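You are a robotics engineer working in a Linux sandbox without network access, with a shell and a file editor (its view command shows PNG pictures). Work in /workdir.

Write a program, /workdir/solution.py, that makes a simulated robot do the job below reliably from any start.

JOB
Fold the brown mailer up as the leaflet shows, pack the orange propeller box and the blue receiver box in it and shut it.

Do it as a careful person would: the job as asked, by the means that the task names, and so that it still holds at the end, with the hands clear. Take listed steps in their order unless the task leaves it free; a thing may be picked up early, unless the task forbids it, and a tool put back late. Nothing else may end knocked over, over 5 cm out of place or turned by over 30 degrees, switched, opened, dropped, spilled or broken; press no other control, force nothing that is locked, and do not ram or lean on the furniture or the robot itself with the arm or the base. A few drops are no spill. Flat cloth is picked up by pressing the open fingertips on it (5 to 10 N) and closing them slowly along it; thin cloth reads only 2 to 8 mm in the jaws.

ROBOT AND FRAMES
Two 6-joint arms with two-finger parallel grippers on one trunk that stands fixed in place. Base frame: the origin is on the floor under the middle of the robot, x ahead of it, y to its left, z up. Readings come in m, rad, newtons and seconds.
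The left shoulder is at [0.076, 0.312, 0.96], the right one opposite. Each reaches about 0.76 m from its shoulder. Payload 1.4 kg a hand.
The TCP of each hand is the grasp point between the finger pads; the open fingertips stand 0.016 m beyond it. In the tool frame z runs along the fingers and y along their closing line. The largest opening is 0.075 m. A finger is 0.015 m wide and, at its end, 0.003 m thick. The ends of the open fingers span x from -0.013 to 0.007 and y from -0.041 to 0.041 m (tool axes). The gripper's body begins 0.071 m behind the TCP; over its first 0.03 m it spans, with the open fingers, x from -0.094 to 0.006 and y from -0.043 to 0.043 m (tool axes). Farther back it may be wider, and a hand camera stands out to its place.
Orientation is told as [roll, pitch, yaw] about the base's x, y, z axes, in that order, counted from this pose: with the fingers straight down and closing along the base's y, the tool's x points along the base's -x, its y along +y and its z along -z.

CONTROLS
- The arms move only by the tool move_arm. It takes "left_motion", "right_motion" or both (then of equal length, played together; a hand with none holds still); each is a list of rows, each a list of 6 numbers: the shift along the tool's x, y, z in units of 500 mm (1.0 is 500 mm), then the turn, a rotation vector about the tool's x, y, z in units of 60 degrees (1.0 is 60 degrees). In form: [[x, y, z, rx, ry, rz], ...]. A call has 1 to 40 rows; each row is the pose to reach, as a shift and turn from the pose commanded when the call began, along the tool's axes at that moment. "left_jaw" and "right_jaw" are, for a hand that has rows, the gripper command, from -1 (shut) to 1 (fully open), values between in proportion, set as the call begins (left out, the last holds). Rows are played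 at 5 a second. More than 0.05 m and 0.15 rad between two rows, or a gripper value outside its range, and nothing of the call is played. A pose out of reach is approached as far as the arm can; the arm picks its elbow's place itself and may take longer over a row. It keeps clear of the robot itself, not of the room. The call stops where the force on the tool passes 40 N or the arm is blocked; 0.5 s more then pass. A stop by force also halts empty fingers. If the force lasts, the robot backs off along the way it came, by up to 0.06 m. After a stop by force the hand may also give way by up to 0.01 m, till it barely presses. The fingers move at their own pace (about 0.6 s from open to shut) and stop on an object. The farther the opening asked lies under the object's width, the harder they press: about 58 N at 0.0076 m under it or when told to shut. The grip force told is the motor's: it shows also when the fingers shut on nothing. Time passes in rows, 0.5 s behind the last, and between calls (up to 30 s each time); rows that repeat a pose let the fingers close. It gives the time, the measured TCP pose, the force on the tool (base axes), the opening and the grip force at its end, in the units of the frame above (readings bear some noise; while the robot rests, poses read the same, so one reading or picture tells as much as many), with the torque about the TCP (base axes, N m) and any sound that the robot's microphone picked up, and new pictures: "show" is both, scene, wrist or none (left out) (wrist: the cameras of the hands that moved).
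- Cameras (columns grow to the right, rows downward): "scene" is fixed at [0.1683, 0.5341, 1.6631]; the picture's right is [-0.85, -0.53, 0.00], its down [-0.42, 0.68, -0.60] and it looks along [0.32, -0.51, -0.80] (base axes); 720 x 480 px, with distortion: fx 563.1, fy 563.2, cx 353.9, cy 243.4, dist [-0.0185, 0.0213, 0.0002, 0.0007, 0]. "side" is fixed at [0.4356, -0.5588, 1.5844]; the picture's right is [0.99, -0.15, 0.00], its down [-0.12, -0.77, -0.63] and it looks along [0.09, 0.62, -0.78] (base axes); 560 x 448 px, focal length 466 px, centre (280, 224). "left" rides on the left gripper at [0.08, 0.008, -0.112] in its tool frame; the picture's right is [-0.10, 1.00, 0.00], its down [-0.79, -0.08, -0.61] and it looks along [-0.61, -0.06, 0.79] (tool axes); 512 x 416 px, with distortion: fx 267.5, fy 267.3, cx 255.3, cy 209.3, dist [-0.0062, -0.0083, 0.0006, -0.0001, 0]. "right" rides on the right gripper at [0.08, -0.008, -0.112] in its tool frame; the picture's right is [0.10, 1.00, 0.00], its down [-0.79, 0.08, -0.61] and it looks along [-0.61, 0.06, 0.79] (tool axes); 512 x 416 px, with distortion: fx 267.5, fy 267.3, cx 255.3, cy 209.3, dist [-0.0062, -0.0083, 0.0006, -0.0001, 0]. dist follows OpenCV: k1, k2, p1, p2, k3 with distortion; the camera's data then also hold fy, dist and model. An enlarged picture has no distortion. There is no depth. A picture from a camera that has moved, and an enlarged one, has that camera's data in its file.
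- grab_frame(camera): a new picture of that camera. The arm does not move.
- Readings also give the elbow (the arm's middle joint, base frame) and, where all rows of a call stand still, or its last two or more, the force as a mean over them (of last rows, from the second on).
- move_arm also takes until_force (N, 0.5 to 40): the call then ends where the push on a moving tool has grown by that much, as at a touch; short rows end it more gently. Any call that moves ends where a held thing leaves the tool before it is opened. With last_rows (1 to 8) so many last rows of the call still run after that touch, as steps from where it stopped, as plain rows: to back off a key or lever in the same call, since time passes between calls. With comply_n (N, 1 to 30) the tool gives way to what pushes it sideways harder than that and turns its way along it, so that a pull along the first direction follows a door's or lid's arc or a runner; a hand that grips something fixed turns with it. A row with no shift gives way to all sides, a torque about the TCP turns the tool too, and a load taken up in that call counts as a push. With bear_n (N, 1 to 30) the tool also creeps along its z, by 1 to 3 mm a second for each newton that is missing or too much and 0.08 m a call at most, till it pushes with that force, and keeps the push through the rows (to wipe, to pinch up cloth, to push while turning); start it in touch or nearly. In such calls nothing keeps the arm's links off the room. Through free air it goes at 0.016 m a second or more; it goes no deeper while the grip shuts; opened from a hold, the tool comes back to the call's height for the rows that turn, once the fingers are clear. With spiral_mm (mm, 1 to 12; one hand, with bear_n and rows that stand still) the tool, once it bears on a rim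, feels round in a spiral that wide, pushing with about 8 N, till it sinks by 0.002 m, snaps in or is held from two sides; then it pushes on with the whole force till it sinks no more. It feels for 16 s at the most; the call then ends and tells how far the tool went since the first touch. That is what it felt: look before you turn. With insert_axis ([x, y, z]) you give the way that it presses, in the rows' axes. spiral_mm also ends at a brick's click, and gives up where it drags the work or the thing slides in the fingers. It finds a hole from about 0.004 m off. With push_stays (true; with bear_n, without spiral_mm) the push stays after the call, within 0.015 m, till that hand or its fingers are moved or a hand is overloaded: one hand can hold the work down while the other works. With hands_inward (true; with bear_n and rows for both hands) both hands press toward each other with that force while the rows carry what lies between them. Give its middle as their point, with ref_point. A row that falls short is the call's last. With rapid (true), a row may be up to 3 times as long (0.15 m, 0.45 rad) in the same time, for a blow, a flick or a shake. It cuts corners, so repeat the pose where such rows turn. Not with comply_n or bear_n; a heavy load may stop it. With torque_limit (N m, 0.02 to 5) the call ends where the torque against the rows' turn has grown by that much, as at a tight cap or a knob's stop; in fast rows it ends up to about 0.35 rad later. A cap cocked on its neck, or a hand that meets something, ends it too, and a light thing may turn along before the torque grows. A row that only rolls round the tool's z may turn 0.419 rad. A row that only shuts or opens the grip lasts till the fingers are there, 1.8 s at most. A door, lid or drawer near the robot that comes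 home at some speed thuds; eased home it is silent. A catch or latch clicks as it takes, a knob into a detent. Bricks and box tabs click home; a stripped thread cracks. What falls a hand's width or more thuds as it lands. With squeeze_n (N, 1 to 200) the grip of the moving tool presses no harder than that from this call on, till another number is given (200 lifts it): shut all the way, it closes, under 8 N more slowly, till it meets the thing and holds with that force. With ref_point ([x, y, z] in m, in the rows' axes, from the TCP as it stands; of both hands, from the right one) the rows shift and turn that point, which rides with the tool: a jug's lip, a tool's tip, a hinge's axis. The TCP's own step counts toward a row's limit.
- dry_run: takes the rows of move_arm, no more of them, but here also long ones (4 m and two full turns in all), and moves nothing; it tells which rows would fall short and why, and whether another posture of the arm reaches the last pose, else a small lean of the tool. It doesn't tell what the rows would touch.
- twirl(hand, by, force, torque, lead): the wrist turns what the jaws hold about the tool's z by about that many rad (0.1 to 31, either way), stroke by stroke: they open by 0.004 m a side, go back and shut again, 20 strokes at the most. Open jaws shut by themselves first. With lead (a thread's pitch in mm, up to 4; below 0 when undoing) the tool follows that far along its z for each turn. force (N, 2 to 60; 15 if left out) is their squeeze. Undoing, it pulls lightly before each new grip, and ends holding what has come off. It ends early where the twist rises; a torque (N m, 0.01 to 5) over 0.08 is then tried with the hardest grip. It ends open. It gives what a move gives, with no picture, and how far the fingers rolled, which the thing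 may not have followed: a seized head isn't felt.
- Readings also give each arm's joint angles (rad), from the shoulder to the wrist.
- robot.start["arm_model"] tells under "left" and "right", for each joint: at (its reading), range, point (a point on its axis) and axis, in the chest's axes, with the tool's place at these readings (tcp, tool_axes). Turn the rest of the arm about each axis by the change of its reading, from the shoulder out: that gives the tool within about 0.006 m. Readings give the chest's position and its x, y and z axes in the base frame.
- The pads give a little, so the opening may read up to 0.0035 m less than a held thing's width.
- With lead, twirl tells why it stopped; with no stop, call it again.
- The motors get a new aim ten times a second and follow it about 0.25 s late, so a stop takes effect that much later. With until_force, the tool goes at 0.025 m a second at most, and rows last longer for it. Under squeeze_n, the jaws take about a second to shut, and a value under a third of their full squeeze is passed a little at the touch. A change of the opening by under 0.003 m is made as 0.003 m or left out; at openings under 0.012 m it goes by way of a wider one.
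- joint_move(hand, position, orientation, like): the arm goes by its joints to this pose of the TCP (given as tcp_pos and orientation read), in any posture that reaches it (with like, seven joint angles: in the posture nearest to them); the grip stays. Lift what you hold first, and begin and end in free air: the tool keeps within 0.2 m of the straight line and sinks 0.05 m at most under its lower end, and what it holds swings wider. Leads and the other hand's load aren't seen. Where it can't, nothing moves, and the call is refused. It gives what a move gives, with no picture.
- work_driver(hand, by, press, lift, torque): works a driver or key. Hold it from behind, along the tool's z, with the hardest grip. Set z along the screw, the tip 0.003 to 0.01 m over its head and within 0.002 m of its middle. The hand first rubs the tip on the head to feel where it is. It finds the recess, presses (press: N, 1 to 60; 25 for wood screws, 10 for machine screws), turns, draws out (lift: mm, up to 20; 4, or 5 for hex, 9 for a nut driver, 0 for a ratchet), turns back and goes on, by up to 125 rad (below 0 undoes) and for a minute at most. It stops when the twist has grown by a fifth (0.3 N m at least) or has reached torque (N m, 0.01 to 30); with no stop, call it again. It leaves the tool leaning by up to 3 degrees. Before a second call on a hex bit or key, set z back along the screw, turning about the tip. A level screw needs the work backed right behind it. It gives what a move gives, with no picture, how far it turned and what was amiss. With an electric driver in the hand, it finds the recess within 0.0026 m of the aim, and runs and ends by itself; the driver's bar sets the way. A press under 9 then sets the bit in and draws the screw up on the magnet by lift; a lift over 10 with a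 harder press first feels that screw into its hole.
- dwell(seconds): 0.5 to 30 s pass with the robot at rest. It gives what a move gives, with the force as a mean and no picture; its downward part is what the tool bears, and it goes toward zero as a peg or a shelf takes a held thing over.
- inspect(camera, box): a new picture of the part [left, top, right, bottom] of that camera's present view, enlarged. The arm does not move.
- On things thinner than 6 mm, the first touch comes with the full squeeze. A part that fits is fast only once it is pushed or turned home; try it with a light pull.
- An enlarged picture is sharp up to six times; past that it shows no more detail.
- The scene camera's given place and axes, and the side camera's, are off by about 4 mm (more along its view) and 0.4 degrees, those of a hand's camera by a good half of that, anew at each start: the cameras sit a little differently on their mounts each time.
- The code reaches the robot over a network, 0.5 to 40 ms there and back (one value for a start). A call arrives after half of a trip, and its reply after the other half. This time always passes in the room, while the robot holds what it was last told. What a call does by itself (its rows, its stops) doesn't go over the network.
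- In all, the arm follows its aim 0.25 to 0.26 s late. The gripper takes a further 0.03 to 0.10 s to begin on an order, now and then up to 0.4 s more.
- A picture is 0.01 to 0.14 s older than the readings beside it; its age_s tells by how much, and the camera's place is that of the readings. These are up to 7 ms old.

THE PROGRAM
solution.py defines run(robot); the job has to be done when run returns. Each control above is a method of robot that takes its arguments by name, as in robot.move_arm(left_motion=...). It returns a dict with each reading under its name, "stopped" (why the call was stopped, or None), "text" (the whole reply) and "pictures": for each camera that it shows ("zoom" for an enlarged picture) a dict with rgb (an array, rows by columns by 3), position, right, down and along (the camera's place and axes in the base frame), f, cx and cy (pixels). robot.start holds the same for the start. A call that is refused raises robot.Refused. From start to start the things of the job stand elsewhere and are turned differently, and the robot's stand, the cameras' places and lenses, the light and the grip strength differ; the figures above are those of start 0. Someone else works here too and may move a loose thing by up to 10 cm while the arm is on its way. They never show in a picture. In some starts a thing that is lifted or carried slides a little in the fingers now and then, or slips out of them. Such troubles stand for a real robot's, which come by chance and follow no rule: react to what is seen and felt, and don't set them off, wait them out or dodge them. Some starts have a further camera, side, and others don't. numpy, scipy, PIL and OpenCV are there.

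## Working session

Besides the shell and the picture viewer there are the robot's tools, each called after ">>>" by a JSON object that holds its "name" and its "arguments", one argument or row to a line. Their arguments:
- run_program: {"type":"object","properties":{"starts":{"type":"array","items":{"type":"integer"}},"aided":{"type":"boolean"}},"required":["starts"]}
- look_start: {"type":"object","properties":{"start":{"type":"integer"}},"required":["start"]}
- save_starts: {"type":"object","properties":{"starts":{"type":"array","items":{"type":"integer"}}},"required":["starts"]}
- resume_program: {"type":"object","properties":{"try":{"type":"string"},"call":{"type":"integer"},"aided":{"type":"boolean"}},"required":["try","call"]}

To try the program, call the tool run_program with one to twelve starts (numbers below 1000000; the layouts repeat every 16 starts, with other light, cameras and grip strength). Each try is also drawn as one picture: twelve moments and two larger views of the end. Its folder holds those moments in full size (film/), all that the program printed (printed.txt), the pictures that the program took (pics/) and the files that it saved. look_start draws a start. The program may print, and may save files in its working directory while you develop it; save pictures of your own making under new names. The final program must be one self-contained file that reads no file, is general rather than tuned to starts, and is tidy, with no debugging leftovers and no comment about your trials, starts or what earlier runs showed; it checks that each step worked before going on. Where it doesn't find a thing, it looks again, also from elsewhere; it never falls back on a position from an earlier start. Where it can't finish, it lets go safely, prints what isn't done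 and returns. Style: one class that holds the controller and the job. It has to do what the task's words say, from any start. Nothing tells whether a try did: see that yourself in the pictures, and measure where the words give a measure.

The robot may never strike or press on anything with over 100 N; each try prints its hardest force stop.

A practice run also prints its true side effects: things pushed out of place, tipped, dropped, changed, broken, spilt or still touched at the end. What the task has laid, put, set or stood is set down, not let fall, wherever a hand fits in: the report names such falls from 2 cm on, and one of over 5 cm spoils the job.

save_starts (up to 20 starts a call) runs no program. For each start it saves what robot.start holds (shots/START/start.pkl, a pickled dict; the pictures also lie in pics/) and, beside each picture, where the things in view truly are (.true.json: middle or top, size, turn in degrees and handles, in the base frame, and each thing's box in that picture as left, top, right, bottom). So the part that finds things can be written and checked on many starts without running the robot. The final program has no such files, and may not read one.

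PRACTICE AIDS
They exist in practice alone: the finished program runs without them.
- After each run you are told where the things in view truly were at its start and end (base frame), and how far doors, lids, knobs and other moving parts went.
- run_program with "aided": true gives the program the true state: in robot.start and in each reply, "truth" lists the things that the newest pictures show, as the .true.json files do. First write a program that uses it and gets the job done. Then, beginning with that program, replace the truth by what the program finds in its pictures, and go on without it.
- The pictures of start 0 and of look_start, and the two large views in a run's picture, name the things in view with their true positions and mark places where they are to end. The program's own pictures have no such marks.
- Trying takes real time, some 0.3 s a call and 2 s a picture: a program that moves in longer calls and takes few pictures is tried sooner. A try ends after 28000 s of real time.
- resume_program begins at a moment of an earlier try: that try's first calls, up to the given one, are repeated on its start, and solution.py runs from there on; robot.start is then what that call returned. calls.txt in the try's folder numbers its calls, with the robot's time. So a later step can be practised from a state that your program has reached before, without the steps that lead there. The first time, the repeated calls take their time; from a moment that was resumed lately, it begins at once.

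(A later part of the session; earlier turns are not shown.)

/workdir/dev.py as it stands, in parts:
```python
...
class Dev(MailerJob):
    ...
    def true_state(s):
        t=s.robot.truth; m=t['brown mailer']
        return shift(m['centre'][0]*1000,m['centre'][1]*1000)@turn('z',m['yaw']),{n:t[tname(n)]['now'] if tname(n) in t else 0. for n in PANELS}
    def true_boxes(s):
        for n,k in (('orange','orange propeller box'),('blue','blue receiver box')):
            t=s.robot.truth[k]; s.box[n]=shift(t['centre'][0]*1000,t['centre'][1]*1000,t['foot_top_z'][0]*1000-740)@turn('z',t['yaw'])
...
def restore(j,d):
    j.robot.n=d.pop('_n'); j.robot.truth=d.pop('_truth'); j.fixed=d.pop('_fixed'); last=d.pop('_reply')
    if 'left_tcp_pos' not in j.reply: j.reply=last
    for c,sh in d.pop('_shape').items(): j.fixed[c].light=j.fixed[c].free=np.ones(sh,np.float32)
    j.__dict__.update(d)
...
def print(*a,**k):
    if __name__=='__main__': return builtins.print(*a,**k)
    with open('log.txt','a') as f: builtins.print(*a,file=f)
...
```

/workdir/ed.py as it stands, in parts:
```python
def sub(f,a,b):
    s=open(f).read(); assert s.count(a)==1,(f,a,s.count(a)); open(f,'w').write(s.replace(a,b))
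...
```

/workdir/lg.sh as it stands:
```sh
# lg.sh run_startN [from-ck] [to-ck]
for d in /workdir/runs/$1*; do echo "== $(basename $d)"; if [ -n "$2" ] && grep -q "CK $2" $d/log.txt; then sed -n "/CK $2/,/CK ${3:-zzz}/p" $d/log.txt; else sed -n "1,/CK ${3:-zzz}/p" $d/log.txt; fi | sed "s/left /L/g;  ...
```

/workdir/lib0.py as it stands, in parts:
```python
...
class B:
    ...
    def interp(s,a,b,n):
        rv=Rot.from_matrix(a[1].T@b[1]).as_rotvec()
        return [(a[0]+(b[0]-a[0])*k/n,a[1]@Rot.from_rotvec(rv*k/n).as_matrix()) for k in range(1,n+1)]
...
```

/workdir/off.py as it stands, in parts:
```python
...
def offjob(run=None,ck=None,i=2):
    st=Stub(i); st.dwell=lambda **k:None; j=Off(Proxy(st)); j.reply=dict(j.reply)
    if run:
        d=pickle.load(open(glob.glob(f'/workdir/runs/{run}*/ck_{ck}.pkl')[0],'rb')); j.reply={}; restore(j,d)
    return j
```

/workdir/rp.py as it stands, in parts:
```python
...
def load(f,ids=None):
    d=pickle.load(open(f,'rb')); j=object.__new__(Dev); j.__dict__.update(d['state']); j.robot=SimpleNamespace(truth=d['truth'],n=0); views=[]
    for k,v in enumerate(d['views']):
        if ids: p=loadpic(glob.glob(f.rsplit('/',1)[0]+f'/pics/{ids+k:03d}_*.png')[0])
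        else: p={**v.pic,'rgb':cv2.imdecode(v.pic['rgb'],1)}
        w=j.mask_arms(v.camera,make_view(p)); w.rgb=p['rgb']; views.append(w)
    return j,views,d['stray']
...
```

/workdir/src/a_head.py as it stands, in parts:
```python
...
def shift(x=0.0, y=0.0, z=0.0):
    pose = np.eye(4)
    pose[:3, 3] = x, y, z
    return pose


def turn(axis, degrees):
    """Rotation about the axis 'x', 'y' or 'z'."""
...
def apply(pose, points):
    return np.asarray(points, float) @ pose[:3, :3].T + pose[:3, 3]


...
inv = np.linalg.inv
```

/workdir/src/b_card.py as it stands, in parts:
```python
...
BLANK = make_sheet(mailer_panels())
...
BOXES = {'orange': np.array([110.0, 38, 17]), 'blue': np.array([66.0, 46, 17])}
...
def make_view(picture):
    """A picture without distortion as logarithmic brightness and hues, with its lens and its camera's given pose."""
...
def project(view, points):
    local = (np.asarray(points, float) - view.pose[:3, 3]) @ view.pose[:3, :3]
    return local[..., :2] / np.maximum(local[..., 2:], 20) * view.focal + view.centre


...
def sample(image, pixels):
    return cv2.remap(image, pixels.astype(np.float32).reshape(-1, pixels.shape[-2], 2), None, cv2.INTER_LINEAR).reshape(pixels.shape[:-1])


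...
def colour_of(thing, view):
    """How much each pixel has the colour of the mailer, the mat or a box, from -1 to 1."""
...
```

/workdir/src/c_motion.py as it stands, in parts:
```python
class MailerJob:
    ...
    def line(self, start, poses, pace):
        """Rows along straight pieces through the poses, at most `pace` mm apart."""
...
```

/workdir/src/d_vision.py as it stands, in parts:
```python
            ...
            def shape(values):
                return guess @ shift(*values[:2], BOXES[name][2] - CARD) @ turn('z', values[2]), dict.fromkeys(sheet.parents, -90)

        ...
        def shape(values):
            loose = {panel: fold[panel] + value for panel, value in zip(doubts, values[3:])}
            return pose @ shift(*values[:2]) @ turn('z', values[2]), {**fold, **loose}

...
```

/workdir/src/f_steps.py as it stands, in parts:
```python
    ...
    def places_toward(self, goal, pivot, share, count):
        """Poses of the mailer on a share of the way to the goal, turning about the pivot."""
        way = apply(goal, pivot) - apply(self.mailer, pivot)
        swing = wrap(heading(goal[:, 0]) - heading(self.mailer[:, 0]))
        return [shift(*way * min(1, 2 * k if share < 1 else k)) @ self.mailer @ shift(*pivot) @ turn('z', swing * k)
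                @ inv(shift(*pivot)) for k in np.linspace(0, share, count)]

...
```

```bash
cd /workdir && cat rp.py off.py pics.py; cat src/b_card.py | sed -n 1,232p | grep -n "def colour_of" ; sed -n '/def make_view/,/def project/p;/def colour_of/,/^def [a-z]/p' src/b_card.py
```

```text
exec(open('off.py').read())
from util import loadpic,sheet as csheet
import time,json
def looks(run): return sorted(glob.glob(f'runs/{run}*/look_*.pkl'),key=lambda f:(f.split('/')[1],int(f.split('_')[-1][:-4])))
def load(f,ids=None):
    d=pickle.load(open(f,'rb')); j=object.__new__(Dev); j.__dict__.update(d['state']); j.robot=SimpleNamespace(truth=d['truth'],n=0); views=[]
    for k,v in enumerate(d['views']):
        if ids: p=loadpic(glob.glob(f.rsplit('/',1)[0]+f'/pics/{ids+k:03d}_*.png')[0])
        else: p={**v.pic,'rgb':cv2.imdecode(v.pic['rgb'],1)}
        w=j.mask_arms(v.camera,make_view(p)); w.rgb=p['rgb']; views.append(w)
    return j,views,d['stray']
def errs(j,pose,fold,lim=3.5):
    M,f=j.true_state(); D=inv(M)@pose
    return D[:2,3],round(heading(D[:,0])),{n.replace('left ','L').replace('right ','R'):(round(fold[n]),round(f[n])) for n in f if abs(fold[n]-f[n])>lim}
def show(views,pose,fold,sheet=BLANK,px=700,path='v/a.png'):
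    ims=[]
    for v in views:
        im=(v.rgb*(.55+.45*v.free[...,None])).astype(np.uint8); c,m,o,w=draw(v,sheet,pose,fold)
        for i in np.nonzero(w>0)[0]: cv2.line(im,*[tuple((c[k]*16).astype(int).tolist()) for k in (i,sheet.following[i])],(255,0,0),1,cv2.LINE_AA,4)
        ims.append(cv2.resize(im,None,fx=px/max(im.shape),fy=px/max(im.shape),interpolation=cv2.INTER_AREA))
    csheet(ims,min(len(ims),1400//px),path)
import glob,pickle,sys
exec(''.join(open(f).read() for f in sorted(glob.glob('/workdir/src/*.py')) if not f.endswith('z_run.py'))+"\nCK=''\n"+open('/workdir/dev.py').read())
class Stub:
    Refused=Exception
    def __init__(s,i): s.start=pickle.load(open(f'/workdir/shots/{i}/start.pkl','rb'))
def drawj(j,clouds,ang,c=(0,0,100),half=240,px=400):
    T=pframes(ang); out=[]
    for V in (np.array([[1,0,0],[0,1,0]]),np.array([[1,0,0],[0,0,1]]),np.array([[0,1,0],[0,0,1]])):
        im=np.full((px,px,3),255,np.uint8); f=lambda P:(((P-c)@V.T)*[1,-1]*px/2/half+px/2).astype(np.int32)
        for P,col in zip(clouds,((0,0,255),(255,0,0),(0,160,0))):
            for u in f(apply(inv(j.mailer),P)): cv2.circle(im,tuple(map(int,u)),0,col,-1)
        for n in PANELS: cv2.polylines(im,[f(apply(T[n],PANELS[n][3]))],True,(0,90,150),1,cv2.LINE_AA)
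        out.append(im)
    return np.hstack(out)
def report(j,tag,ang,**hands):
    P={h:cloud(j,h,T,w) for h,(T,w) in hands.items()}
    print(tag,*[f"{h[0]}: slack {j.joints_for(h,hands[h][0])[1]:.2f} shelf {shelfgap(P[h]):.0f} z {P[h][len(_F)*2:,2].min():.0f} {cardgap(j,P[h],ang)}" for h in P],*(['gap',round(cKDTree(P['left']).query(P['right'])[0].min())] if len(P)>1 else []))
    return list(P.values())
class Off(Dev):
    """ideal robot, no physics"""
    def play(s,paths,jaws=None,**o):
        n=max(map(len,paths.values())); w={h:(jaws or {}).get(h,s.opening(h)) for h in SIDE}; lo=dict(gap=999,shelf=999,slack=9); s.robot.n+=1
        for i in sorted({*range(0,n,2),n-1}):
            T={h:paths[h][min(i,len(paths[h])-1)] if h in paths else s.aim[h] for h in SIDE}
            P={h:cloud(s,h,T[h],w[h]) for h in SIDE}
            lo['gap']=min(lo['gap'],cKDTree(P['left']).query(P['right'][::2],distance_upper_bound=40)[0].min())
            for h in paths: lo['shelf']=min(lo['shelf'],shelfgap(P[h])); lo['slack']=min(lo['slack'],s.joints_for(h,T[h])[1])
        if lo['gap']<14 or lo['shelf']<6 or lo['slack']<.04:
            import traceback; print('WARN',[f'{f.name}:{f.lineno}' for f in traceback.extract_stack()[-5:-1]],list(paths),{k:round(float(v),2) for k,v in lo.items()})
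        for h in paths: s.aim[h]=paths[h][-1]; s.reply[h+'_grip_width']=w[h]/1000
        return True
    def tip(s,h): return s.aim[h] if hasattr(s,'aim') else MailerJob.tip(s,h)
    def press(s,*a,**k): return True
    def say(s,*a,**k): pass
    def cheat(s,*a,**k): pass
    def resync(s,h): pass
    def check(s,n): pass
def offjob(run=None,ck=None,i=2):
    st=Stub(i); st.dwell=lambda **k:None; j=Off(Proxy(st)); j.reply=dict(j.reply)
    if run:
        d=pickle.load(open(glob.glob(f'/workdir/runs/{run}*/ck_{ck}.pkl')[0],'rb')); j.reply={}; restore(j,d)
    return j
import sys
from util import *
d=glob.glob(f'runs/{sys.argv[1]}*')[0]
sel=[glob.glob(f'{d}/pics/{int(n):03d}_*.png')[0] for n in sys.argv[4:]]
px=int(sys.argv[3])
ims=[Image.open(f).convert('RGB') for f in sel]; ims=[np.array(i.resize((px,int(px*i.height/i.width)),Image.LANCZOS)) for i in ims]
sheet(ims,int(sys.argv[2]),'v/a.png')
128:def colour_of(thing, view):
def make_view(picture):
    """A picture without distortion as logarithmic brightness and hues, with its lens and its camera's given pose."""
    focal, centre = np.array([picture['f'], picture.get('fy', picture['f'])]), np.array([picture['cx'], picture['cy']])
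    lens = np.array([[focal[0], 0, centre[0]], [0, focal[1], centre[1]], [0, 0, 1]])
    maps = cv2.initUndistortRectifyMap(lens, np.array(picture.get('dist', [0.0] * 5), float), None, lens,
                                       picture['rgb'].shape[1::-1], cv2.CV_32FC1)
    rgb = cv2.remap(picture['rgb'].astype(np.float32), *maps, cv2.INTER_LINEAR, borderMode=cv2.BORDER_REPLICATE)
    red, green, blue = np.log(cv2.GaussianBlur(rgb, (0, 0), 0.7) + 12).transpose(2, 0, 1)
    pose = shift(*np.array(picture['position']) * 1000 - [0, 0, TABLE_HEIGHT])
    pose[:3, :3] = Rotation.from_matrix(np.c_[picture['right'], picture['down'], picture['along']]).as_matrix()
    return SimpleNamespace(focal=focal, centre=centre, given=pose, pose=pose, free=np.ones(red.shape, np.float32),
                           light=(red + green + blue) / 3, warmth=red - blue - 0.05, green=green - (red + blue) / 2)


def project(view, points):
def colour_of(thing, view):
    """How much each pixel has the colour of the mailer, the mat or a box, from -1 to 1."""
    red_over_green, green_over_blue = view.warmth / 2 - view.green, view.warmth / 2 + view.green
    margins = {'mailer': [view.warmth / 0.25],
               'mat': [(-view.warmth - 0.15) / 0.08, (0.03 - green_over_blue) / 0.05],
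               'blue': [(-green_over_blue - 0.3) / 0.08],
               'orange': [(red_over_green - 0.22) / 0.08, (green_over_blue - 0.4) / 0.12]}
    return np.clip(np.min(margins[thing], 0), -1, 1)


def finger_apex(image, guess):
```

```bash
cd /workdir && diff old/src_084/h_shut.py src/h_shut.py; for s in 5 7 8 9; do sh lg.sh 084_start$s fold_tuck | head -8; done;  sh lg.sh 085_start11 fold_tuck | head -12
```

```text
9c9
<         """Pinch the tuck flap, stand the lid upright and bear on it."""
---
>         """Pinch the tuck flap, stand the lid upright and bear on it. Both creases are bent alike, or the mailer would slide."""
12a13
>         lid += (tilt - lid - tuck) / 2
15,16c16,18
<         self.move(hand, jaw=0, rest=6, squeeze_n=50)
<         steps = [(lid + k * (-4 - lid), tilt + k * max(0, 28 - tilt)) for k in np.linspace(0, 1, 7)]
---
>         self.move(hand, self.on_tuck(hand, lid, tilt - lid, tilt), jaw=0, pace=8, rest=6, squeeze_n=50)
>         self.say('pinched',hand[0],['lid','tuck'],((0,60,110),130))
>         steps = [(lid + k * (1 - lid), tilt + k * max(0, 28 - tilt)) for k in np.linspace(0, 1, 5)]
17a20
>         self.say('stood',hand[0],['lid','tuck'],((0,60,110),130))
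20,21c23,24
<         self.expect('lid', -6, 8)
<         self.expect('tuck', tilt + 12, 10)
---
>         self.expect('lid', -3, 8)
>         self.expect('tuck', max(tilt, 28) + 6, 10)
58c61
<     def astride(self, hand, along, lid, tuck, tilt, width, lean=42, clear=1.5):
---
>     def astride(self, hand, along, lid, tuck, tilt, width, clear=2.5):
62c65
<         return self.at(point + np.sign(along) * width / 2 * np.array([0, cos(tilt), sin(tilt)]), 90 + 90 * SIDE[hand], lean, -SIDE[hand] * tilt)
---
>         return self.at(point + np.sign(along) * width / 2 * np.array([0, cos(tilt), sin(tilt)]), 90 + 90 * SIDE[hand], 19, -SIDE[hand] * tilt)
69c72
<         start = self.astride(hand, 44, lid, tuck, 15, 60, 22, 14)
---
>         start = self.astride(hand, 40, lid, tuck, 15, 60, 14)
71,72c74,75
<         self.move(hand, start, *[self.astride(hand, 43, angle, tuck + 1, 15, 60, 22) for angle in np.linspace(lid, 13, 7)],
<                   *[self.astride(hand, 43, 13, angle, 12, 60, 22) for angle in np.linspace(tuck, 88, 7)], pace=7)
---
>         keys = np.array([[lid, tuck, 15], [max(lid, 13), tuck + 1, 11], [max(lid, 15), 88, 5], [max(lid, 19), 106, -10]])
>         self.move(hand, start, *[self.astride(hand, 39, *angles, 60) for pair in zip(keys[:2], keys[1:]) for angles in np.linspace(*pair, 6)], pace=7)
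74c77
<         self.move(hand, *[self.astride(hand, 42, 13 - 5 * k, 88 + 14 * k, 12 - 34 * k, 60, 22 + 20 * k) for k in np.linspace(0, 1, 7)], pace=7, rest=2)
---
>         self.move(hand, *[self.astride(hand, 39, *angles, 60) for pair in zip(keys[2:], keys[3:]) for angles in np.linspace(*pair, 6)], pace=7, rest=2)
76c79
<         self.sight_lid(hand, 10, 97, 12)
---
>         self.sight_lid(hand, keys[-1, 0] + 2, 99, 12)
81c84
<         offset = shift(*self.aim[hand][:3, 3] - self.astride(hand, along, lid, tuck, -22, 60)[:3, 3])
---
>         offset = shift(*self.aim[hand][:3, 3] - self.astride(hand, along, lid, tuck, -10, 60)[:3, 3])
85c88
<             self.move(hand, offset @ self.astride(hand, along, lid + k * (8 - lid), tuck + k * (goal - tuck), -22, jaw), jaw=jaw, pace=5)
---
>             self.move(hand, offset @ self.astride(hand, along, lid + k * (19 - lid), tuck + k * (goal - tuck), -10, jaw), jaw=jaw, pace=5)
87c90
<         self.sight_lid(hand, 8, goal, 8)
---
>         self.sight_lid(hand, 21, goal - 2, 8)
118c121
<             self.move(hand, self.astride(hand, along, lid, 0, tilt, width + wider, clear=6), jaw=width + wider, pace=6)
---
>             self.move(hand, self.astride(hand, along, lid, 0, tilt, width + wider, 4), jaw=width + wider, pace=6)
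127c130
<         poses = [self.astride(hand, -18, lid, 0, 0, 0, 15, 3) for lid in np.linspace(self.fold['lid'] - 8, 88, 5)]
---
>         poses = [self.astride(hand, -18, lid, 0, 0, 0) for lid in np.linspace(self.fold['lid'] - 8, 88, 5)]
== 084_start5
CK fold_tuck 693 t 1214.0
704 look eii 0.49 [0.7 3.7] 0 
708 88 r 0,15,156 e 0,-1,1 F 0,0,1 w 60 | 15,85 | -1,-4,0,0
710 bow r 0,22,136 e 0,-3,4 F 0,-1,1 w 60 | 25,78 | -1,-4,0,0
712 look ei 0.51 [-0.5  3.9] 0 
712 along 14
718 look eii 0.52 [0.1 3.3] 0 
== 084_start7
CK fold_tuck 628 t 1051.3
640 look eici 0.47 [ 2.8 -1.9] 0 
644 88 r 0,14,155 e 0,-1,1 F 0,0,2 w 60 | 16,87 | -3,2,0,0
646 bow r -1,20,136 e -1,-5,4 F 0,-2,0 w 60 | 16,90 | -3,3,0,0
649 look eci 0.46 [ 2.3 -2.3] 0 
649 along 32
654 wedged r 0,24,136 e -1,-6,4 F -1,-3,2 w 36 | 14,110 | -3,3,0,0
== 084_start8
CK fold_tuck 646 t 1131.8
656 look ei 0.50 [-1.6 -5.8] 1 
660 88 r -1,13,155 e -1,-2,1 F 1,-1,1 w 60 | 15,85 | 2,6,-1,0
662 bow r -1,20,135 e -1,-4,3 F -1,-2,1 w 60 | 16,90 | 2,6,-1,0
663 look e 0.54 [-1.7 -7.3] 1 
663 along 28
668 wedged r -1,27,137 e -1,-5,4 F 0,-2,1 w 33 | 13,110 | 2,7,-1,0
== 084_start9
CK fold_tuck 738 t 1246.4
753 88 r 0,13,153 e 0,-2,-2 F 1,-1,1 w 60 | 19,86 | -1,1,1,0
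755 bow r 0,22,133 e 0,-3,0 F 0,-2,1 w 60 | 33,61 | -2,7,-2,0
757 along 6
767 88 r 0,13,153 e 0,-2,-1 F 0,-1,3 w 60 | 19,85 | -1,1,0,0
769 bow r -1,22,131 e -1,-3,-1 F -1,1,1 w 60 | 34,64 | -2,11,-2,0
771 moved -1,10,-2 [shut, wedge_tuck, sight_lid]
== 085_start11
CK fold_tuck 684 t 1159.0
700 88 r 1,14,151 e 1,-3,1 F 0,-1,3 w 60 | 19,82 | 2,-3,0,0
702 bow r 2,10,128 e 2,-5,2 F 2,-2,1 w 60 | 25,95 | 2,-2,0,0
704 along 30
709 wedged r 1,12,129 e 1,-5,1 F -1,-2,2 w 33 | 34,90 | 1,16,2,0
711 moved -1,19,2 [shut, wedge_tuck, sight_lid]
722 88 r 1,14,151 e 1,-3,1 F 2,-2,0 w 60 | 19,83 | 2,-2,0,0
724 bow r 2,9,129 e 2,-5,2 F 0,-2,0 w 60 | 24,95 | 2,-2,0,0
726 along 31
731 wedged r 1,13,128 e 2,-4,1 F 1,-1,2 w 35 | 36,81 | 2,21,0,0
733 moved 3,24,0 [shut, wedge_tuck, sight_lid]
```

```bash
cd /workdir && cat > t.py <<'E'
exec(open('rp.py').read())
ims=[]
for run,n in (('085_start16',509),('085_start19',590)):
    j,views,_=load(glob.glob(f'runs/{run}/look_{n}.pkl')[0])
    for v in views:
        c=colour_of('orange',v)
        im=v.rgb.copy(); im2=im.copy(); im2[c>0.5]=(255,0,255)
        ims.append(cv2.resize(np.hstack([im,im2]),(700,300),interpolation=cv2.INTER_AREA))
csheet(ims,2,'v/a.png')
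E
python t.py
```

```text
(no output)
```

View /workdir/v/a.png

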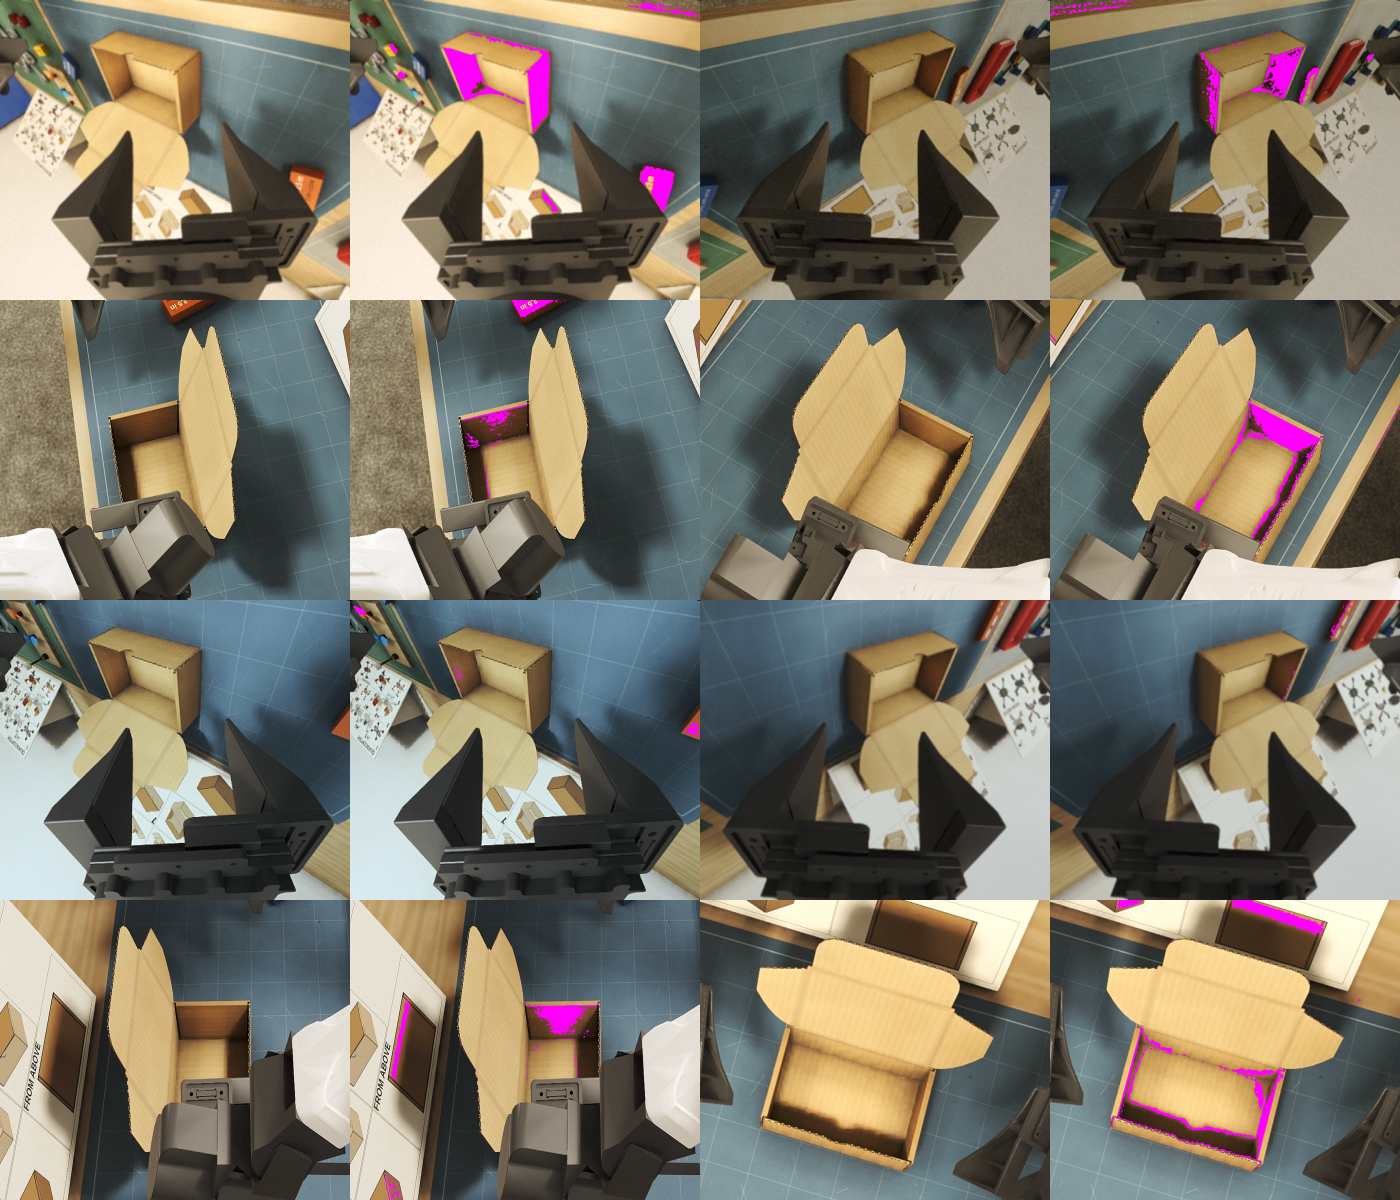

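```bash
cd /workdir && cat > t.py <<'E'
exec(open('rp.py').read())
import re
for d in sorted(glob.glob('runs/08[45]_start*')):
    L=open(d+'/log.txt').read()
    ns=re.findall(r'(\d+) packed orange (\S+)',L)
    if not ns: continue
    out=[]
    for n,val in (ns[0],ns[-1]):
        f=f'{d}/look_{n}.pkl'
        try: j,views,_=load(f)
        except Exception as e: continue
        j.true_boxes(); M=j.mailer; inside=np.hypot(*(inv(M)@j.box['orange'])[:2,3])<50
        P=apply(M,np.mgrid[-78:79:2,-48:49:2,18:19].reshape(3,-1).T)
        for v in views:
            rg=v.warmth/2-v.green; gb=v.warmth/2+v.green
            px=project(v,P); fr=sample(v.free,px)>.9
            a=sample(rg,px)[fr]; b=sample(gb,px)[fr]
            if len(a)<400: continue
            k=np.argsort(-a)[260]
            out.append(f"{v.camera[:2]}{'*' if inside else ''} {a[k]*100:.0f}/{np.percentile(a,25)*100:.0f}/{np.median(b[a>=a[k]])*100:.0f}")
    print(d[5:],' | '.join(out))
E
python t.py
```

```text
084_start5 le 31/18/38 | ri 21/13/38 | sc 27/17/36 | si 28/13/36 | le* 80/21/63 | ri* 72/17/64 | sc* 24/18/33 | si* 77/18/86
084_start7 le 38/16/42 | ri 19/9/35 | sc 34/9/39 | si 27/11/39 | le* 73/19/67 | ri* 64/14/62 | sc* 65/17/88 | si* 64/15/77
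084_start8 le 29/21/37 | ri 29/21/34 | le* 81/23/66 | ri* 81/24/61
084_start9 le 32/22/37 | ri 28/19/38 | si 27/16/38 | le* 82/24/64 | ri* 81/23/69 | si* 30/21/37
085_start11 le 23/13/32 | ri 27/19/33 | sc 27/17/35 | le* 77/16/57 | ri* 80/21/61 | sc* 85/20/83
085_start15 le 28/17/34 | ri 27/16/33 | sc 24/16/35 | le* 74/21/60 | ri* 74/20/57 | sc* 26/19/35
085_start16 le 39/16/55 | ri 36/15/48 | sc 28/14/39 | si 35/14/48 | le 39/16/55 | ri 36/15/48 | sc 28/14/39 | si 35/14/48
085_start17 le 28/15/34 | ri 24/12/33 | si 20/9/32 | le* 74/17/65 | ri* 70/14/62 | si* 26/12/49
085_start18 le 32/23/38 | ri 31/23/40 | sc 28/26/35 | si 25/18/36 | le* 82/28/61 | ri* 81/26/66 | sc* 40/26/60 | si* 71/21/69
085_start19 le 24/7/33 | ri 26/12/36 | sc 30/19/40 | si 33/16/41 | le 24/7/33 | ri 26/12/36 | sc 30/19/40 | si 33/16/41
085_start20 le 29/21/34 | ri 29/18/33 | sc 28/19/32 | le* 82/23/61 | ri* 78/21/60 | sc* 81/25/69
085_start22 le 30/16/36 | ri 28/17/36 | le* 75/19/61 | ri* 75/20/60
```

```bash
cd /workdir && cat > t.py <<'E'
exec(open('rp.py').read())
import json
R=[];RB=[]
for i in range(36):
    st=pickle.load(open(f'shots/{i}/start.pkl','rb'))
    for cam,p in st['pictures'].items():
        v=make_view(p); tj=glob.glob(f'shots/{i}/**/*{cam}*.true.json',recursive=True)[0]
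        T=json.load(open(tj)); T=T if isinstance(T,list) else T.get('things',T.get('truth'))
        for t in T:
            for nm,key,out in (('orange','orange propeller box',R),('blue','blue receiver box',RB)):
              if t['name']==key:
                B=shift(t['centre'][0]*1000,t['centre'][1]*1000,17)@turn('z',t['yaw']); a,b=BOXES[nm][:2]/2-6
                px=project(v,apply(B,np.mgrid[-a:a:2,-b:b:2,0:1].reshape(3,-1).T))
                if (px<0).any() or (px>v.light.shape[::-1]).any(): continue
                rg=sample(v.warmth/2-v.green,px); gb=sample(v.warmth/2+v.green,px)
                out.append((round(np.percentile(rg if nm=='orange' else -gb,60)*100),round(np.percentile(gb,60)*100),i,cam[:2],round(float(np.exp(np.median(sample(v.light,px)))))))
print(sorted(R)[:30],len(R)); print(sorted(RB)[:20],len(RB))
E
python t.py
```

```text
[(-25, -18, 1, 'ri', 125), (-21, -11, 3, 'ri', 110), (-15, -10, 3, 'le', 120), (-8, -1, 19, 'le', 112), (-6, -5, 2, 'si', 79), (-5, 2, 11, 'si', 67), (-4, -2, 34, 'si', 217), (-2, -2, 34, 'le', 54), (-2, -1, 9, 'si', 262), (-1, -4, 21, 'le', 69), (-1, -1, 30, 'ri', 76), (-1, 2, 23, 'si', 239), (-1, 2, 29, 'si', 260), (0, -1, 15, 'ri', 70), (0, 3, 17, 'ri', 39), (1, 0, 4, 'le', 59), (1, 1, 15, 'le', 73), (1, 2, 32, 'le', 65), (2, 2, 31, 'le', 53), (2, 8, 35, 'le', 62), (3, 4, 18, 'le', 58), (3, 5, 22, 'si', 57), (3, 6, 33, 'le', 66), (5, 6, 14, 'le', 53), (8, 7, 12, 'si', 237), (9, 11, 23, 'sc', 224), (9, 14, 27, 'le', 85), (9, 21, 10, 'le', 153), (15, 28, 16, 'le', 178), (17, 24, 25, 'si', 192)] 114
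[(-14, 15, 16, 'ri', 47), (-14, 24, 5, 'le', 143), (-7, 8, 6, 'ri', 51), (-3, 3, 26, 'ri', 42), (-3, 4, 14, 'ri', 54), (-3, 4, 18, 'ri', 58), (-2, 3, 22, 'ri', 61), (-1, 3, 5, 'ri', 52), (0, 0, 8, 'si', 193), (0, 1, 24, 'si', 54), (0, 1, 34, 'ri', 47), (1, -1, 25, 'sc', 66), (1, 0, 9, 'sc', 45), (1, 0, 15, 'ri', 62), (1, 0, 20, 'ri', 45), (1, 0, 28, 'si', 257), (1, 0, 31, 'ri', 60), (1, 0, 32, 'ri', 69), (2, -1, 4, 'ri', 63), (3, -3, 2, 'si', 263)] 112
```

```bash
cd /workdir && sed -i 's/^print(sorted(R).*/print([r for r in sorted(R) if r[1]>33][:22])/' t.py && python t.py
```

```text
[(22, 51, 11, 'le', 175), (27, 54, 29, 'sc', 131), (28, 35, 26, 'le', 125), (28, 55, 0, 'si', 170), (28, 72, 10, 'si', 165), (29, 70, 7, 'sc', 154), (30, 55, 32, 'ri', 164), (30, 60, 9, 'le', 139), (30, 70, 16, 'si', 162), (30, 71, 29, 'le', 154), (30, 75, 11, 'sc', 166), (30, 88, 10, 'sc', 159), (31, 54, 20, 'si', 165), (31, 68, 24, 'sc', 149), (31, 74, 23, 'le', 163), (31, 76, 8, 'le', 145), (32, 76, 25, 'le', 130), (32, 86, 9, 'sc', 158), (33, 81, 24, 'le', 155), (34, 63, 2, 'sc', 160), (34, 65, 20, 'le', 154), (34, 70, 32, 'si', 159)]
```

```bash
cd /workdir && cat > t.py <<'E'
exec(open('rp.py').read())
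import json,re
O=[];C=[]
def feat(v,px): return np.c_[sample(v.light,px),sample(v.warmth/2-v.green,px),sample(v.warmth/2+v.green,px)]
for i in range(36):
    st=pickle.load(open(f'shots/{i}/start.pkl','rb'))
    for cam,p in st['pictures'].items():
        v=make_view(p); tj=glob.glob(f'shots/{i}/**/*{cam}*.true.json',recursive=True)[0]
        T=json.load(open(tj)); T=T if isinstance(T,list) else T.get('things',T.get('truth'))
        for t in T:
              if t['name']=='orange propeller box':
                B=shift(t['centre'][0]*1000,t['centre'][1]*1000,17)@turn('z',t['yaw']); a,b=BOXES['orange'][:2]/2-6
                px=project(v,apply(B,np.mgrid[-a:a:2,-b:b:2,0:1].reshape(3,-1).T))
                if (px<0).any() or (px>v.light.shape[::-1]).any(): continue
                f=feat(v,px); f=f[np.argsort(-f[:,1])[:len(f)//2]]
                if np.median(f[:,2])>.35: O.append(np.median(f,0))
for d in sorted(glob.glob('runs/08[45]_start*')):
    ns=re.findall(r'(\d+) packed orange (\S+)',open(d+'/log.txt').read())
    if not ns: continue
    for n,val in (ns[0],ns[-1]):
        try: j,views,_=load(f'{d}/look_{n}.pkl')
        except Exception as e: continue
        j.true_boxes(); M=j.true_state()[0]; inside=np.hypot(*(inv(M)@j.box['orange'])[:2,3])<50
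        P=apply(M,np.mgrid[-78:79:2,-48:49:2,18:19].reshape(3,-1).T)
        for v in views:
            px=project(v,P); f=feat(v,px)[sample(v.free,px)>.9]
            if not inside: C.append(f[::5])
            elif (f[:,1]>.5).sum()>200: O.append(np.median(f[f[:,1]>.5],0))
O=np.array(O); C=np.vstack(C); im=np.full((500,1000,3),255,np.uint8)
for X,col,r in ((C,(150,100,0),0),(O,(255,0,0),3)):
    for l,rg,gb in X:
        cv2.circle(im,(int(np.exp(l)*2),int(480-rg*450)),r,col,-1); cv2.circle(im,(int(500+np.exp(l)*2),int(480-(rg+gb)*250)),r,col,-1)
for k in range(0,250,50):
    for o in (0,500): cv2.line(im,(o+2*k,0),(o+2*k,500),(200,200,200))
for k in range(10): cv2.line(im,(0,480-45*k),(499,480-45*k),(200,200,200)); cv2.line(im,(500,480-50*k),(999,480-50*k),(200,200,200))
csheet([im],1,'v/a.png')
E
python t.py
```

```text
(no output)
```

View /workdir/v/a.png

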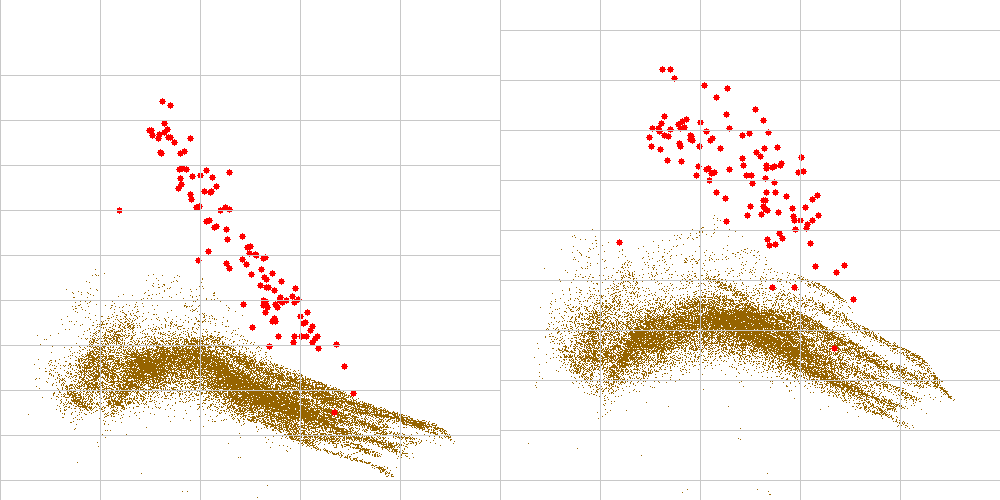

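```bash
cd /workdir && cat ed.py && python - <<'E'
from ed import *
sub(B,"""'orange': [(red_over_green - 0.22) / 0.08, (green_over_blue - 0.4) / 0.12]}""",
"""'orange': [(red_over_green - np.interp(np.exp(view.light), [90, 145], [0.46, 0.22])) / 0.08, (green_over_blue - 0.4) / 0.12]}""")
sub(B,'''has the colour of the mailer, the mat or a box, from -1 to 1."""''','''has the colour of the mailer, the mat or a box, from -1 to 1. Card is redder in the shade."""''')
E
cat > t.py <<'E'
exec(open('rp.py').read())
import json
ims=[]
for i in range(16):
    fs=sorted(glob.glob(f'runs/08[2-5]_start{i}/ck_prepare.pkl')+glob.glob(f'runs/08[2-5]_start{i+16}/ck_prepare.pkl'))
    if not fs: print('none',i); continue
    j=offjob(fs[-1].split('/')[1],'prepare') if 0 else offjob()
    d=pickle.load(open(fs[-1],'rb')); j.reply={}; restore(j,d)
    places=[*j.places_toward(j.crosswise,[0,48,0],0.999,12),j.bench]
    card=np.vstack([apply(p,pts) for p in places for pts in (BLANK.points,[[0,290,0]])])
    im=np.full((240,350,3),255,np.uint8); f=lambda P:(np.c_[175-np.atleast_2d(P)[:,1]/3.4,270-np.atleast_2d(P)[:,0]/3.4]).astype(np.int32)
    cv2.rectangle(im,*[tuple(map(int,u)) for u in f(j.mat)],(180,220,230),-1)
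    for u in f(card): cv2.circle(im,tuple(map(int,u)),0,(200,160,100),-1)
    for u in f(apply(j.mailer,BLANK.points)): cv2.circle(im,tuple(map(int,u)),0,(0,0,0),-1)
    T={}
    for tj in glob.glob(f'shots/{i}/**/*.true.json',recursive=True):
        t=json.load(open(tj)); t=t if isinstance(t,list) else t.get('things',t.get('truth'))
        T.update({x['name']:x for x in t})
    for n,t in T.items():
        if 'mailer' in n or 'size' not in t or 'centre' not in t: continue
        a,b=np.array(t['size'][:2])*500; Bx=shift(t['centre'][0]*1000,t['centre'][1]*1000)@turn('z',t.get('yaw',0))
        cv2.polylines(im,[f(apply(Bx,[[a,b,0],[-a,b,0],[-a,-b,0],[a,-b,0]]))],True,(255,120,0) if 'orange' in n else (0,0,255) if 'blue r' in n else (120,120,120),1+('orange' in n or 'blue r' in n))
    cv2.putText(im,str(i),(3,15),0,.5,(0,0,0)); ims.append(im)
print(list(T))
csheet(ims,4,'v/a.png')
E
python t.py
```

```text
def sub(f,a,b):
    s=open(f).read(); assert s.count(a)==1,(f,a,s.count(a)); open(f,'w').write(s.replace(a,b))
A,B,C,V,F,G,H,Y=('/workdir/src/'+n+'.py' for n in 'a_head b_card c_motion d_vision f_steps g_pack h_shut y_job'.split())
['brown mailer', 'orange propeller box', 'brown mailer inside', 'blue receiver box', 'brown mailer right front ear', 'brown mailer front wall', 'brown mailer right outer wall', 'brown mailer right wall top', 'brown mailer right inner wall', 'arm', 'scrap tray', 'brown mailer left front ear', 'brown mailer right back ear', 'brown mailer left inner wall', 'brown mailer back wall', 'brown mailer left outer wall']
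```

View /workdir/v/a.png

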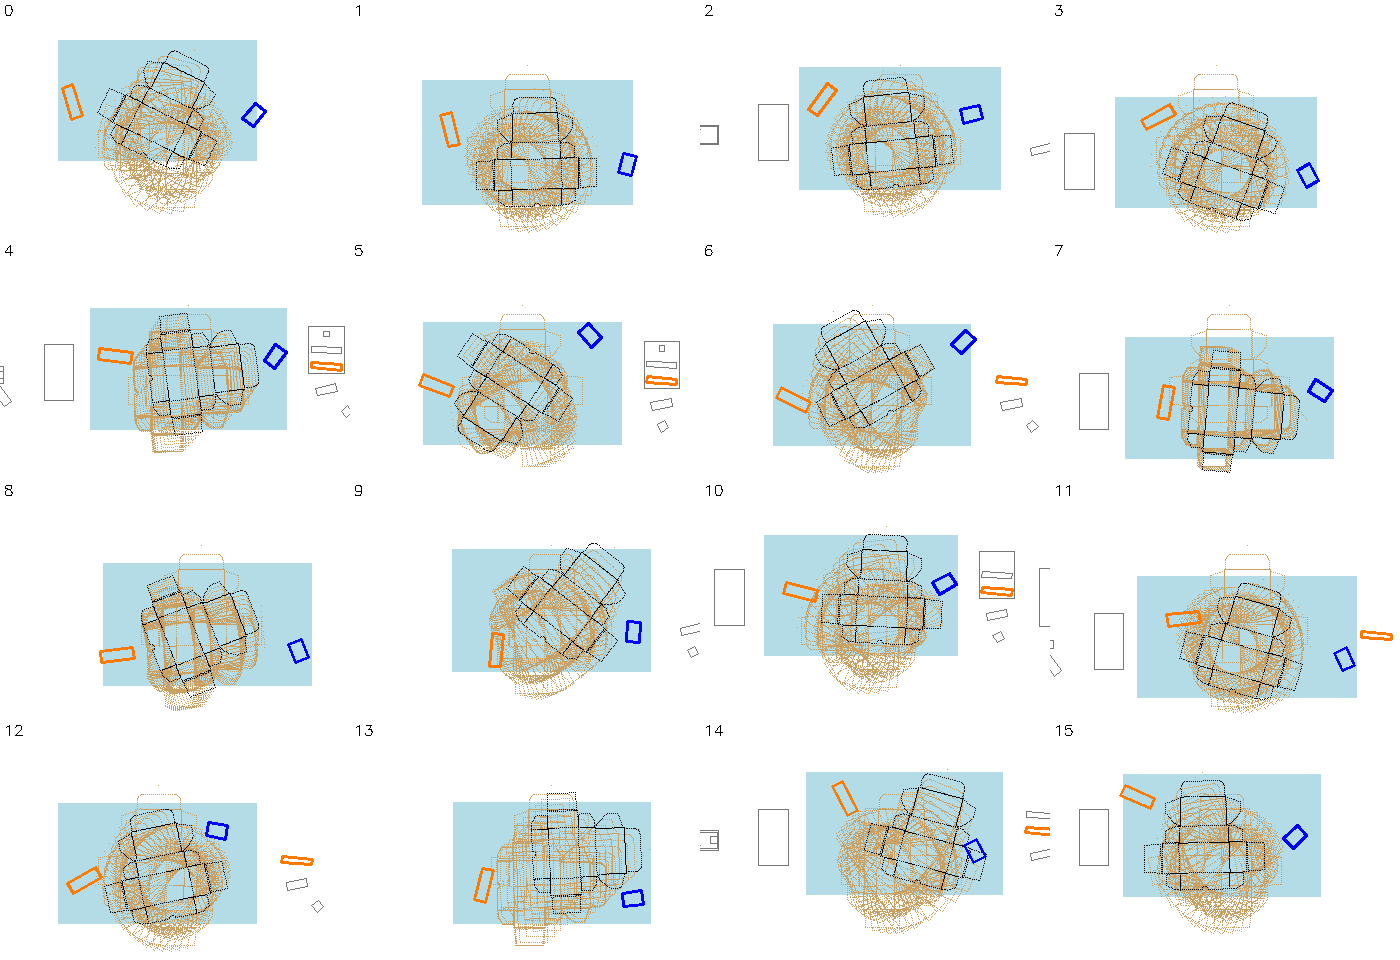

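```bash
cd /workdir && for s in 14 12; do sh lg.sh 085_start$s | head -40; done; python - <<'E'
import json,glob
T={}
for i in (14,10):
  for tj in glob.glob(f'/workdir/shots/{i}/**/*.true.json',recursive=True):
    t=json.load(open(tj)); t=t if isinstance(t,list) else t.get('things',t.get('truth'))
    T.update({(i,x['name']):x for x in t})
for n,t in T.items():
    if 'mailer' not in n[1]: print(n,t.get('centre'),t.get('size'))
E
ls runs/085_start14 | head -30
```

```text
== 085_start14
sights 26 worst [ri31, le60, le60]
CK prepare 54 t 101.9
59 box blue 0.59 0.43 [-0.5 -2.8] 0
64 box orange 0.53 0.50 [ 0.9 -2.8] 0
WARN 66 [left] {gap: 999.0, shelf: 100.11, slack: 0.02}
FAR 68 L[ 16.9 -34.4 -41.3] [ 1. -1. -1.]
74 box orange 0.59 0.51 [ 1.  -2.8] -1
77 box orange 0.59 0.40 [ 2.  -3.6] -1
82 gripped orange l -311,83,6 e -1,2,2 F 0,2,2 w 36 box -1,4,-4 tilt 0
84 over orange l -347,-148,27 e 0,-1,-1 F 1,1,-1 w 36 box 0,3,-5 tilt 1
86 down orange l -348,-146,4 e -1,1,1 F 1,-3,10 w 36 box 0,2,-5 tilt 1
93 box orange 0.64 0.53 [ 2.4 -4.4] 0
98 box blue 0.57 0.43 [-0.4 -2.9] 0
101 box blue 0.64 0.40 [-1.7 -7.6] -1
105 gripped blue r 170,44,4 e 0,-3,0 F 0,1,4 w 64 box 4,5,-8 tilt 1
107 over blue r 216,2,27 e 0,-1,-1 F 0,1,0 w 64 box 8,3,-8 tilt 1
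109 down blue r 217,2,5 e 0,-1,2 F -1,-1,3 w 64 box 8,3,-8 tilt 1
116 box blue 0.48 0.48 [-0.7 -3.1] 1
119 box blue 0.67 0.57 [-3.2 -7.8] 0
123 gripped blue r 215,5,5 e 0,2,1 F 0,-1,4 w 64 box 6,3,-7 tilt 3
125 over blue r 217,4,28 e 0,1,0 F 0,0,-1 w 64 box 8,3,-7 tilt 3
127 down blue r 217,2,5 e 0,-1,2 F 1,-1,4 w 64 box 7,4,-8 tilt 3
134 box blue 0.47 0.47 [-0.6 -3.4] 0
137 box blue 0.67 0.55 [-3.3 -8.2] -1
141 gripped blue r 216,3,5 e -1,1,1 F 0,0,2 w 64 box 6,3,-7 tilt 3
143 over blue r 217,3,28 e 1,0,0 F 0,0,-1 w 64 box 7,3,-6 tilt 3
145 down blue r 217,3,5 e 0,0,2 F 0,-1,5 w 64 box 6,3,-7 tilt 3
152 box blue 0.48 0.50 [-1.  -2.9] 0
155 box blue 0.66 0.55 [-3.8 -8.1] -1
159 gripped blue r 217,6,5 e 0,3,1 F 1,1,3 w 64 box 8,3,-7 tilt 3
161 over blue r 217,2,27 e 0,0,-1 F 0,0,-2 w 64 box 8,3,-7 tilt 3
163 down blue r 217,2,5 e 1,-1,2 F 0,-1,5 w 64 box 8,3,-7 tilt 3
170 box blue 0.48 0.49 [-0.7 -2.6] 0
173 box blue 0.67 0.56 [-3.3 -8. ] -1
177 gripped blue r 216,5,5 e -1,3,1 F 1,-1,4 w 64 box 6,4,-7 tilt 3
179 over blue r 218,3,26 e 1,0,-2 F -1,2,-1 w 64 box 8,3,-7 tilt 3
181 down blue r 217,2,5 e 0,-1,2 F 0,-1,6 w 64 box 7,3,-7 tilt 3
188 box blue 0.48 0.50 [-0.3 -3. ] 1
UNFINISHED the blue box is in the way
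== 085_start12
sights 25 worst [ri71, ri71, ri72]
CK prepare 52 t 102.6
57 box blue 0.57 0.48 [ 2.2 -2.3] 1
62 box orange 0.36 0.35 [ 2.9 -0.3] 0
65 box orange 0.84 0.32 [ 1.6 -0.4] 1
70 gripped orange l -266,83,4 e 1,1,0 F 0,1,0 w 0 box -27,92,4 tilt 0
77 box orange 0.45 0.34 [2.2 0.2] -1
82 box blue 0.57 0.48 [ 2.1 -2. ] 1
85 box blue 0.64 0.38 [ 1.8 -1.6] 0
89 gripped blue r 211,153,5 e 0,0,1 F -1,0,-1 w 64 box 0,0,-5 tilt 0
91 over blue r 265,-35,28 e 0,0,0 F -1,0,-1 w 64 box 2,1,-5 tilt 1
93 down blue r 265,-34,4 e 0,1,1 F 0,0,3 w 64 box 0,0,-5 tilt 0
100 box blue 0.37 0.31 [2.2 1.2] 3
103 box blue 0.67 0.38 [ 1.9 -2.6] 0
107 gripped blue r 267,-34,4 e 0,-1,0 F 0,-1,3 w 64 box 3,0,-6 tilt 0
109 over blue r 266,-37,27 e 1,-2,-1 F -1,1,0 w 64 box 2,1,-5 tilt 0
111 down blue r 266,-36,4 e 1,0,1 F 0,0,1 w 64 box 3,1,-5 tilt 0
118 box blue 0.38 0.35 [1.7 0.1] 0
121 box blue 0.68 0.41 [-1.  -3.3] 0
125 gripped blue r 266,-36,5 e 0,-1,1 F 0,-1,1 w 64 box 2,1,-5 tilt 0
127 over blue r 266,-36,28 e 1,-1,0 F -1,1,-2 w 64 box 3,1,-5 tilt 0
129 down blue r 265,-35,4 e -1,0,1 F 0,-1,0 w 64 box 1,1,-5 tilt 0
136 box blue 0.37 0.33 [1.7 0.9] 1
139 box blue 0.68 0.40 [ 1.1 -2.5] 0
143 gripped blue r 266,-34,5 e 1,-1,1 F 0,0,0 w 64 box 2,0,-5 tilt 0
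145 over blue r 266,-34,26 e 1,1,-2 F 0,0,-2 w 64 box 3,1,-4 tilt 0
147 down blue r 266,-36,4 e 0,-1,1 F 1,-1,4 w 64 box 3,1,-5 tilt 0
154 box blue 0.38 0.35 [ 2.3 -0. ] 1
157 box blue 0.67 0.40 [-0.5 -3.2] 1
161 gripped blue r 265,-36,5 e 0,0,1 F 0,0,3 w 64 box 3,1,-4 tilt 0
163 over blue r 265,-35,28 e 0,0,0 F 1,0,0 w 64 box 3,1,-5 tilt 0
165 down blue r 266,-35,5 e 1,0,2 F 0,1,3 w 64 box 3,1,-4 tilt 0
172 box blue 0.37 0.33 [1.5 0.3] 0
UNFINISHED the blue box is in the way
{}
(14, 'orange propeller box') [0.652, 0.103, 0.748] [0.11, 0.038, 0.017]
(14, 'blue receiver box') [0.472, -0.34, 0.75] [0.066, 0.046, 0.017]
(14, 'quadcopter motor') [0.384, -0.635, 0.754] [0.028, 0.028, 0.029]
(14, 'yellow flight battery') [0.459, -0.565, 0.75] [0.07, 0.026, 0.021]
(14, 'arm') [0.456, 0.645, 0.763] [0.119, 0.03, 0.046]
(14, 'scrap tray') [0.519, 0.345, 0.755] [0.1, 0.19, 0.03]
(14, 'gold thumb nut') [0.509, 0.546, 0.768] [0.025, 0.025, 0.016]
(14, 'orange propeller') [0.539, -0.565, 0.768] [0.102, 0.019, 0.009]
(14, 'top deck') [0.509, 0.6, 0.766] [0.132, 0.056, 0.018]
(14, 'carbon bottom plate') [0.509, 0.6, 0.754] [0.134, 0.066, 0.028]
(14, 'blue propeller') [0.594, -0.565, 0.768] [0.102, 0.019, 0.009]
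(10, 'orange propeller box') [0.538, 0.252, 0.748] [0.11, 0.038, 0.017]
(10, 'blue receiver box') [0.565, -0.236, 0.748] [0.066, 0.046, 0.017]
(10, 'quadcopter motor') [0.384, -0.42, 0.754] [0.028, 0.028, 0.029]
(10, 'yellow flight battery') [0.459, -0.415, 0.75] [0.07, 0.026, 0.021]
(10, 'scrap tray') [0.519, 0.495, 0.755] [0.1, 0.19, 0.03]
(10, 'arm') [0.456, 0.705, 0.763] [0.119, 0.03, 0.046]
(10, 'orange propeller') [0.539, -0.415, 0.768] [0.102, 0.019, 0.009]
(10, 'quadcopter frame') [0.519, -0.656, 0.76] [0.192, 0.198, 0.041]
(10, 'gold thumb nut') [0.509, 0.696, 0.768] [0.025, 0.025, 0.016]
(10, 'blue propeller') [0.594, -0.415, 0.768] [0.102, 0.019, 0.009]
(10, 'top deck') [0.509, 0.75, 0.766] [0.132, 0.056, 0.018]
(10, 'carbon bottom plate') [0.509, 0.75, 0.754] [0.134, 0.066, 0.028]
(10, 'long peg board') [0.594, -0.415, 0.755] [0.12, 0.16, 0.031]
cal_54.pkl
calls.txt
ck_prepare.pkl
film
film.png
log.txt
pics
printed.txt
solution.py
```

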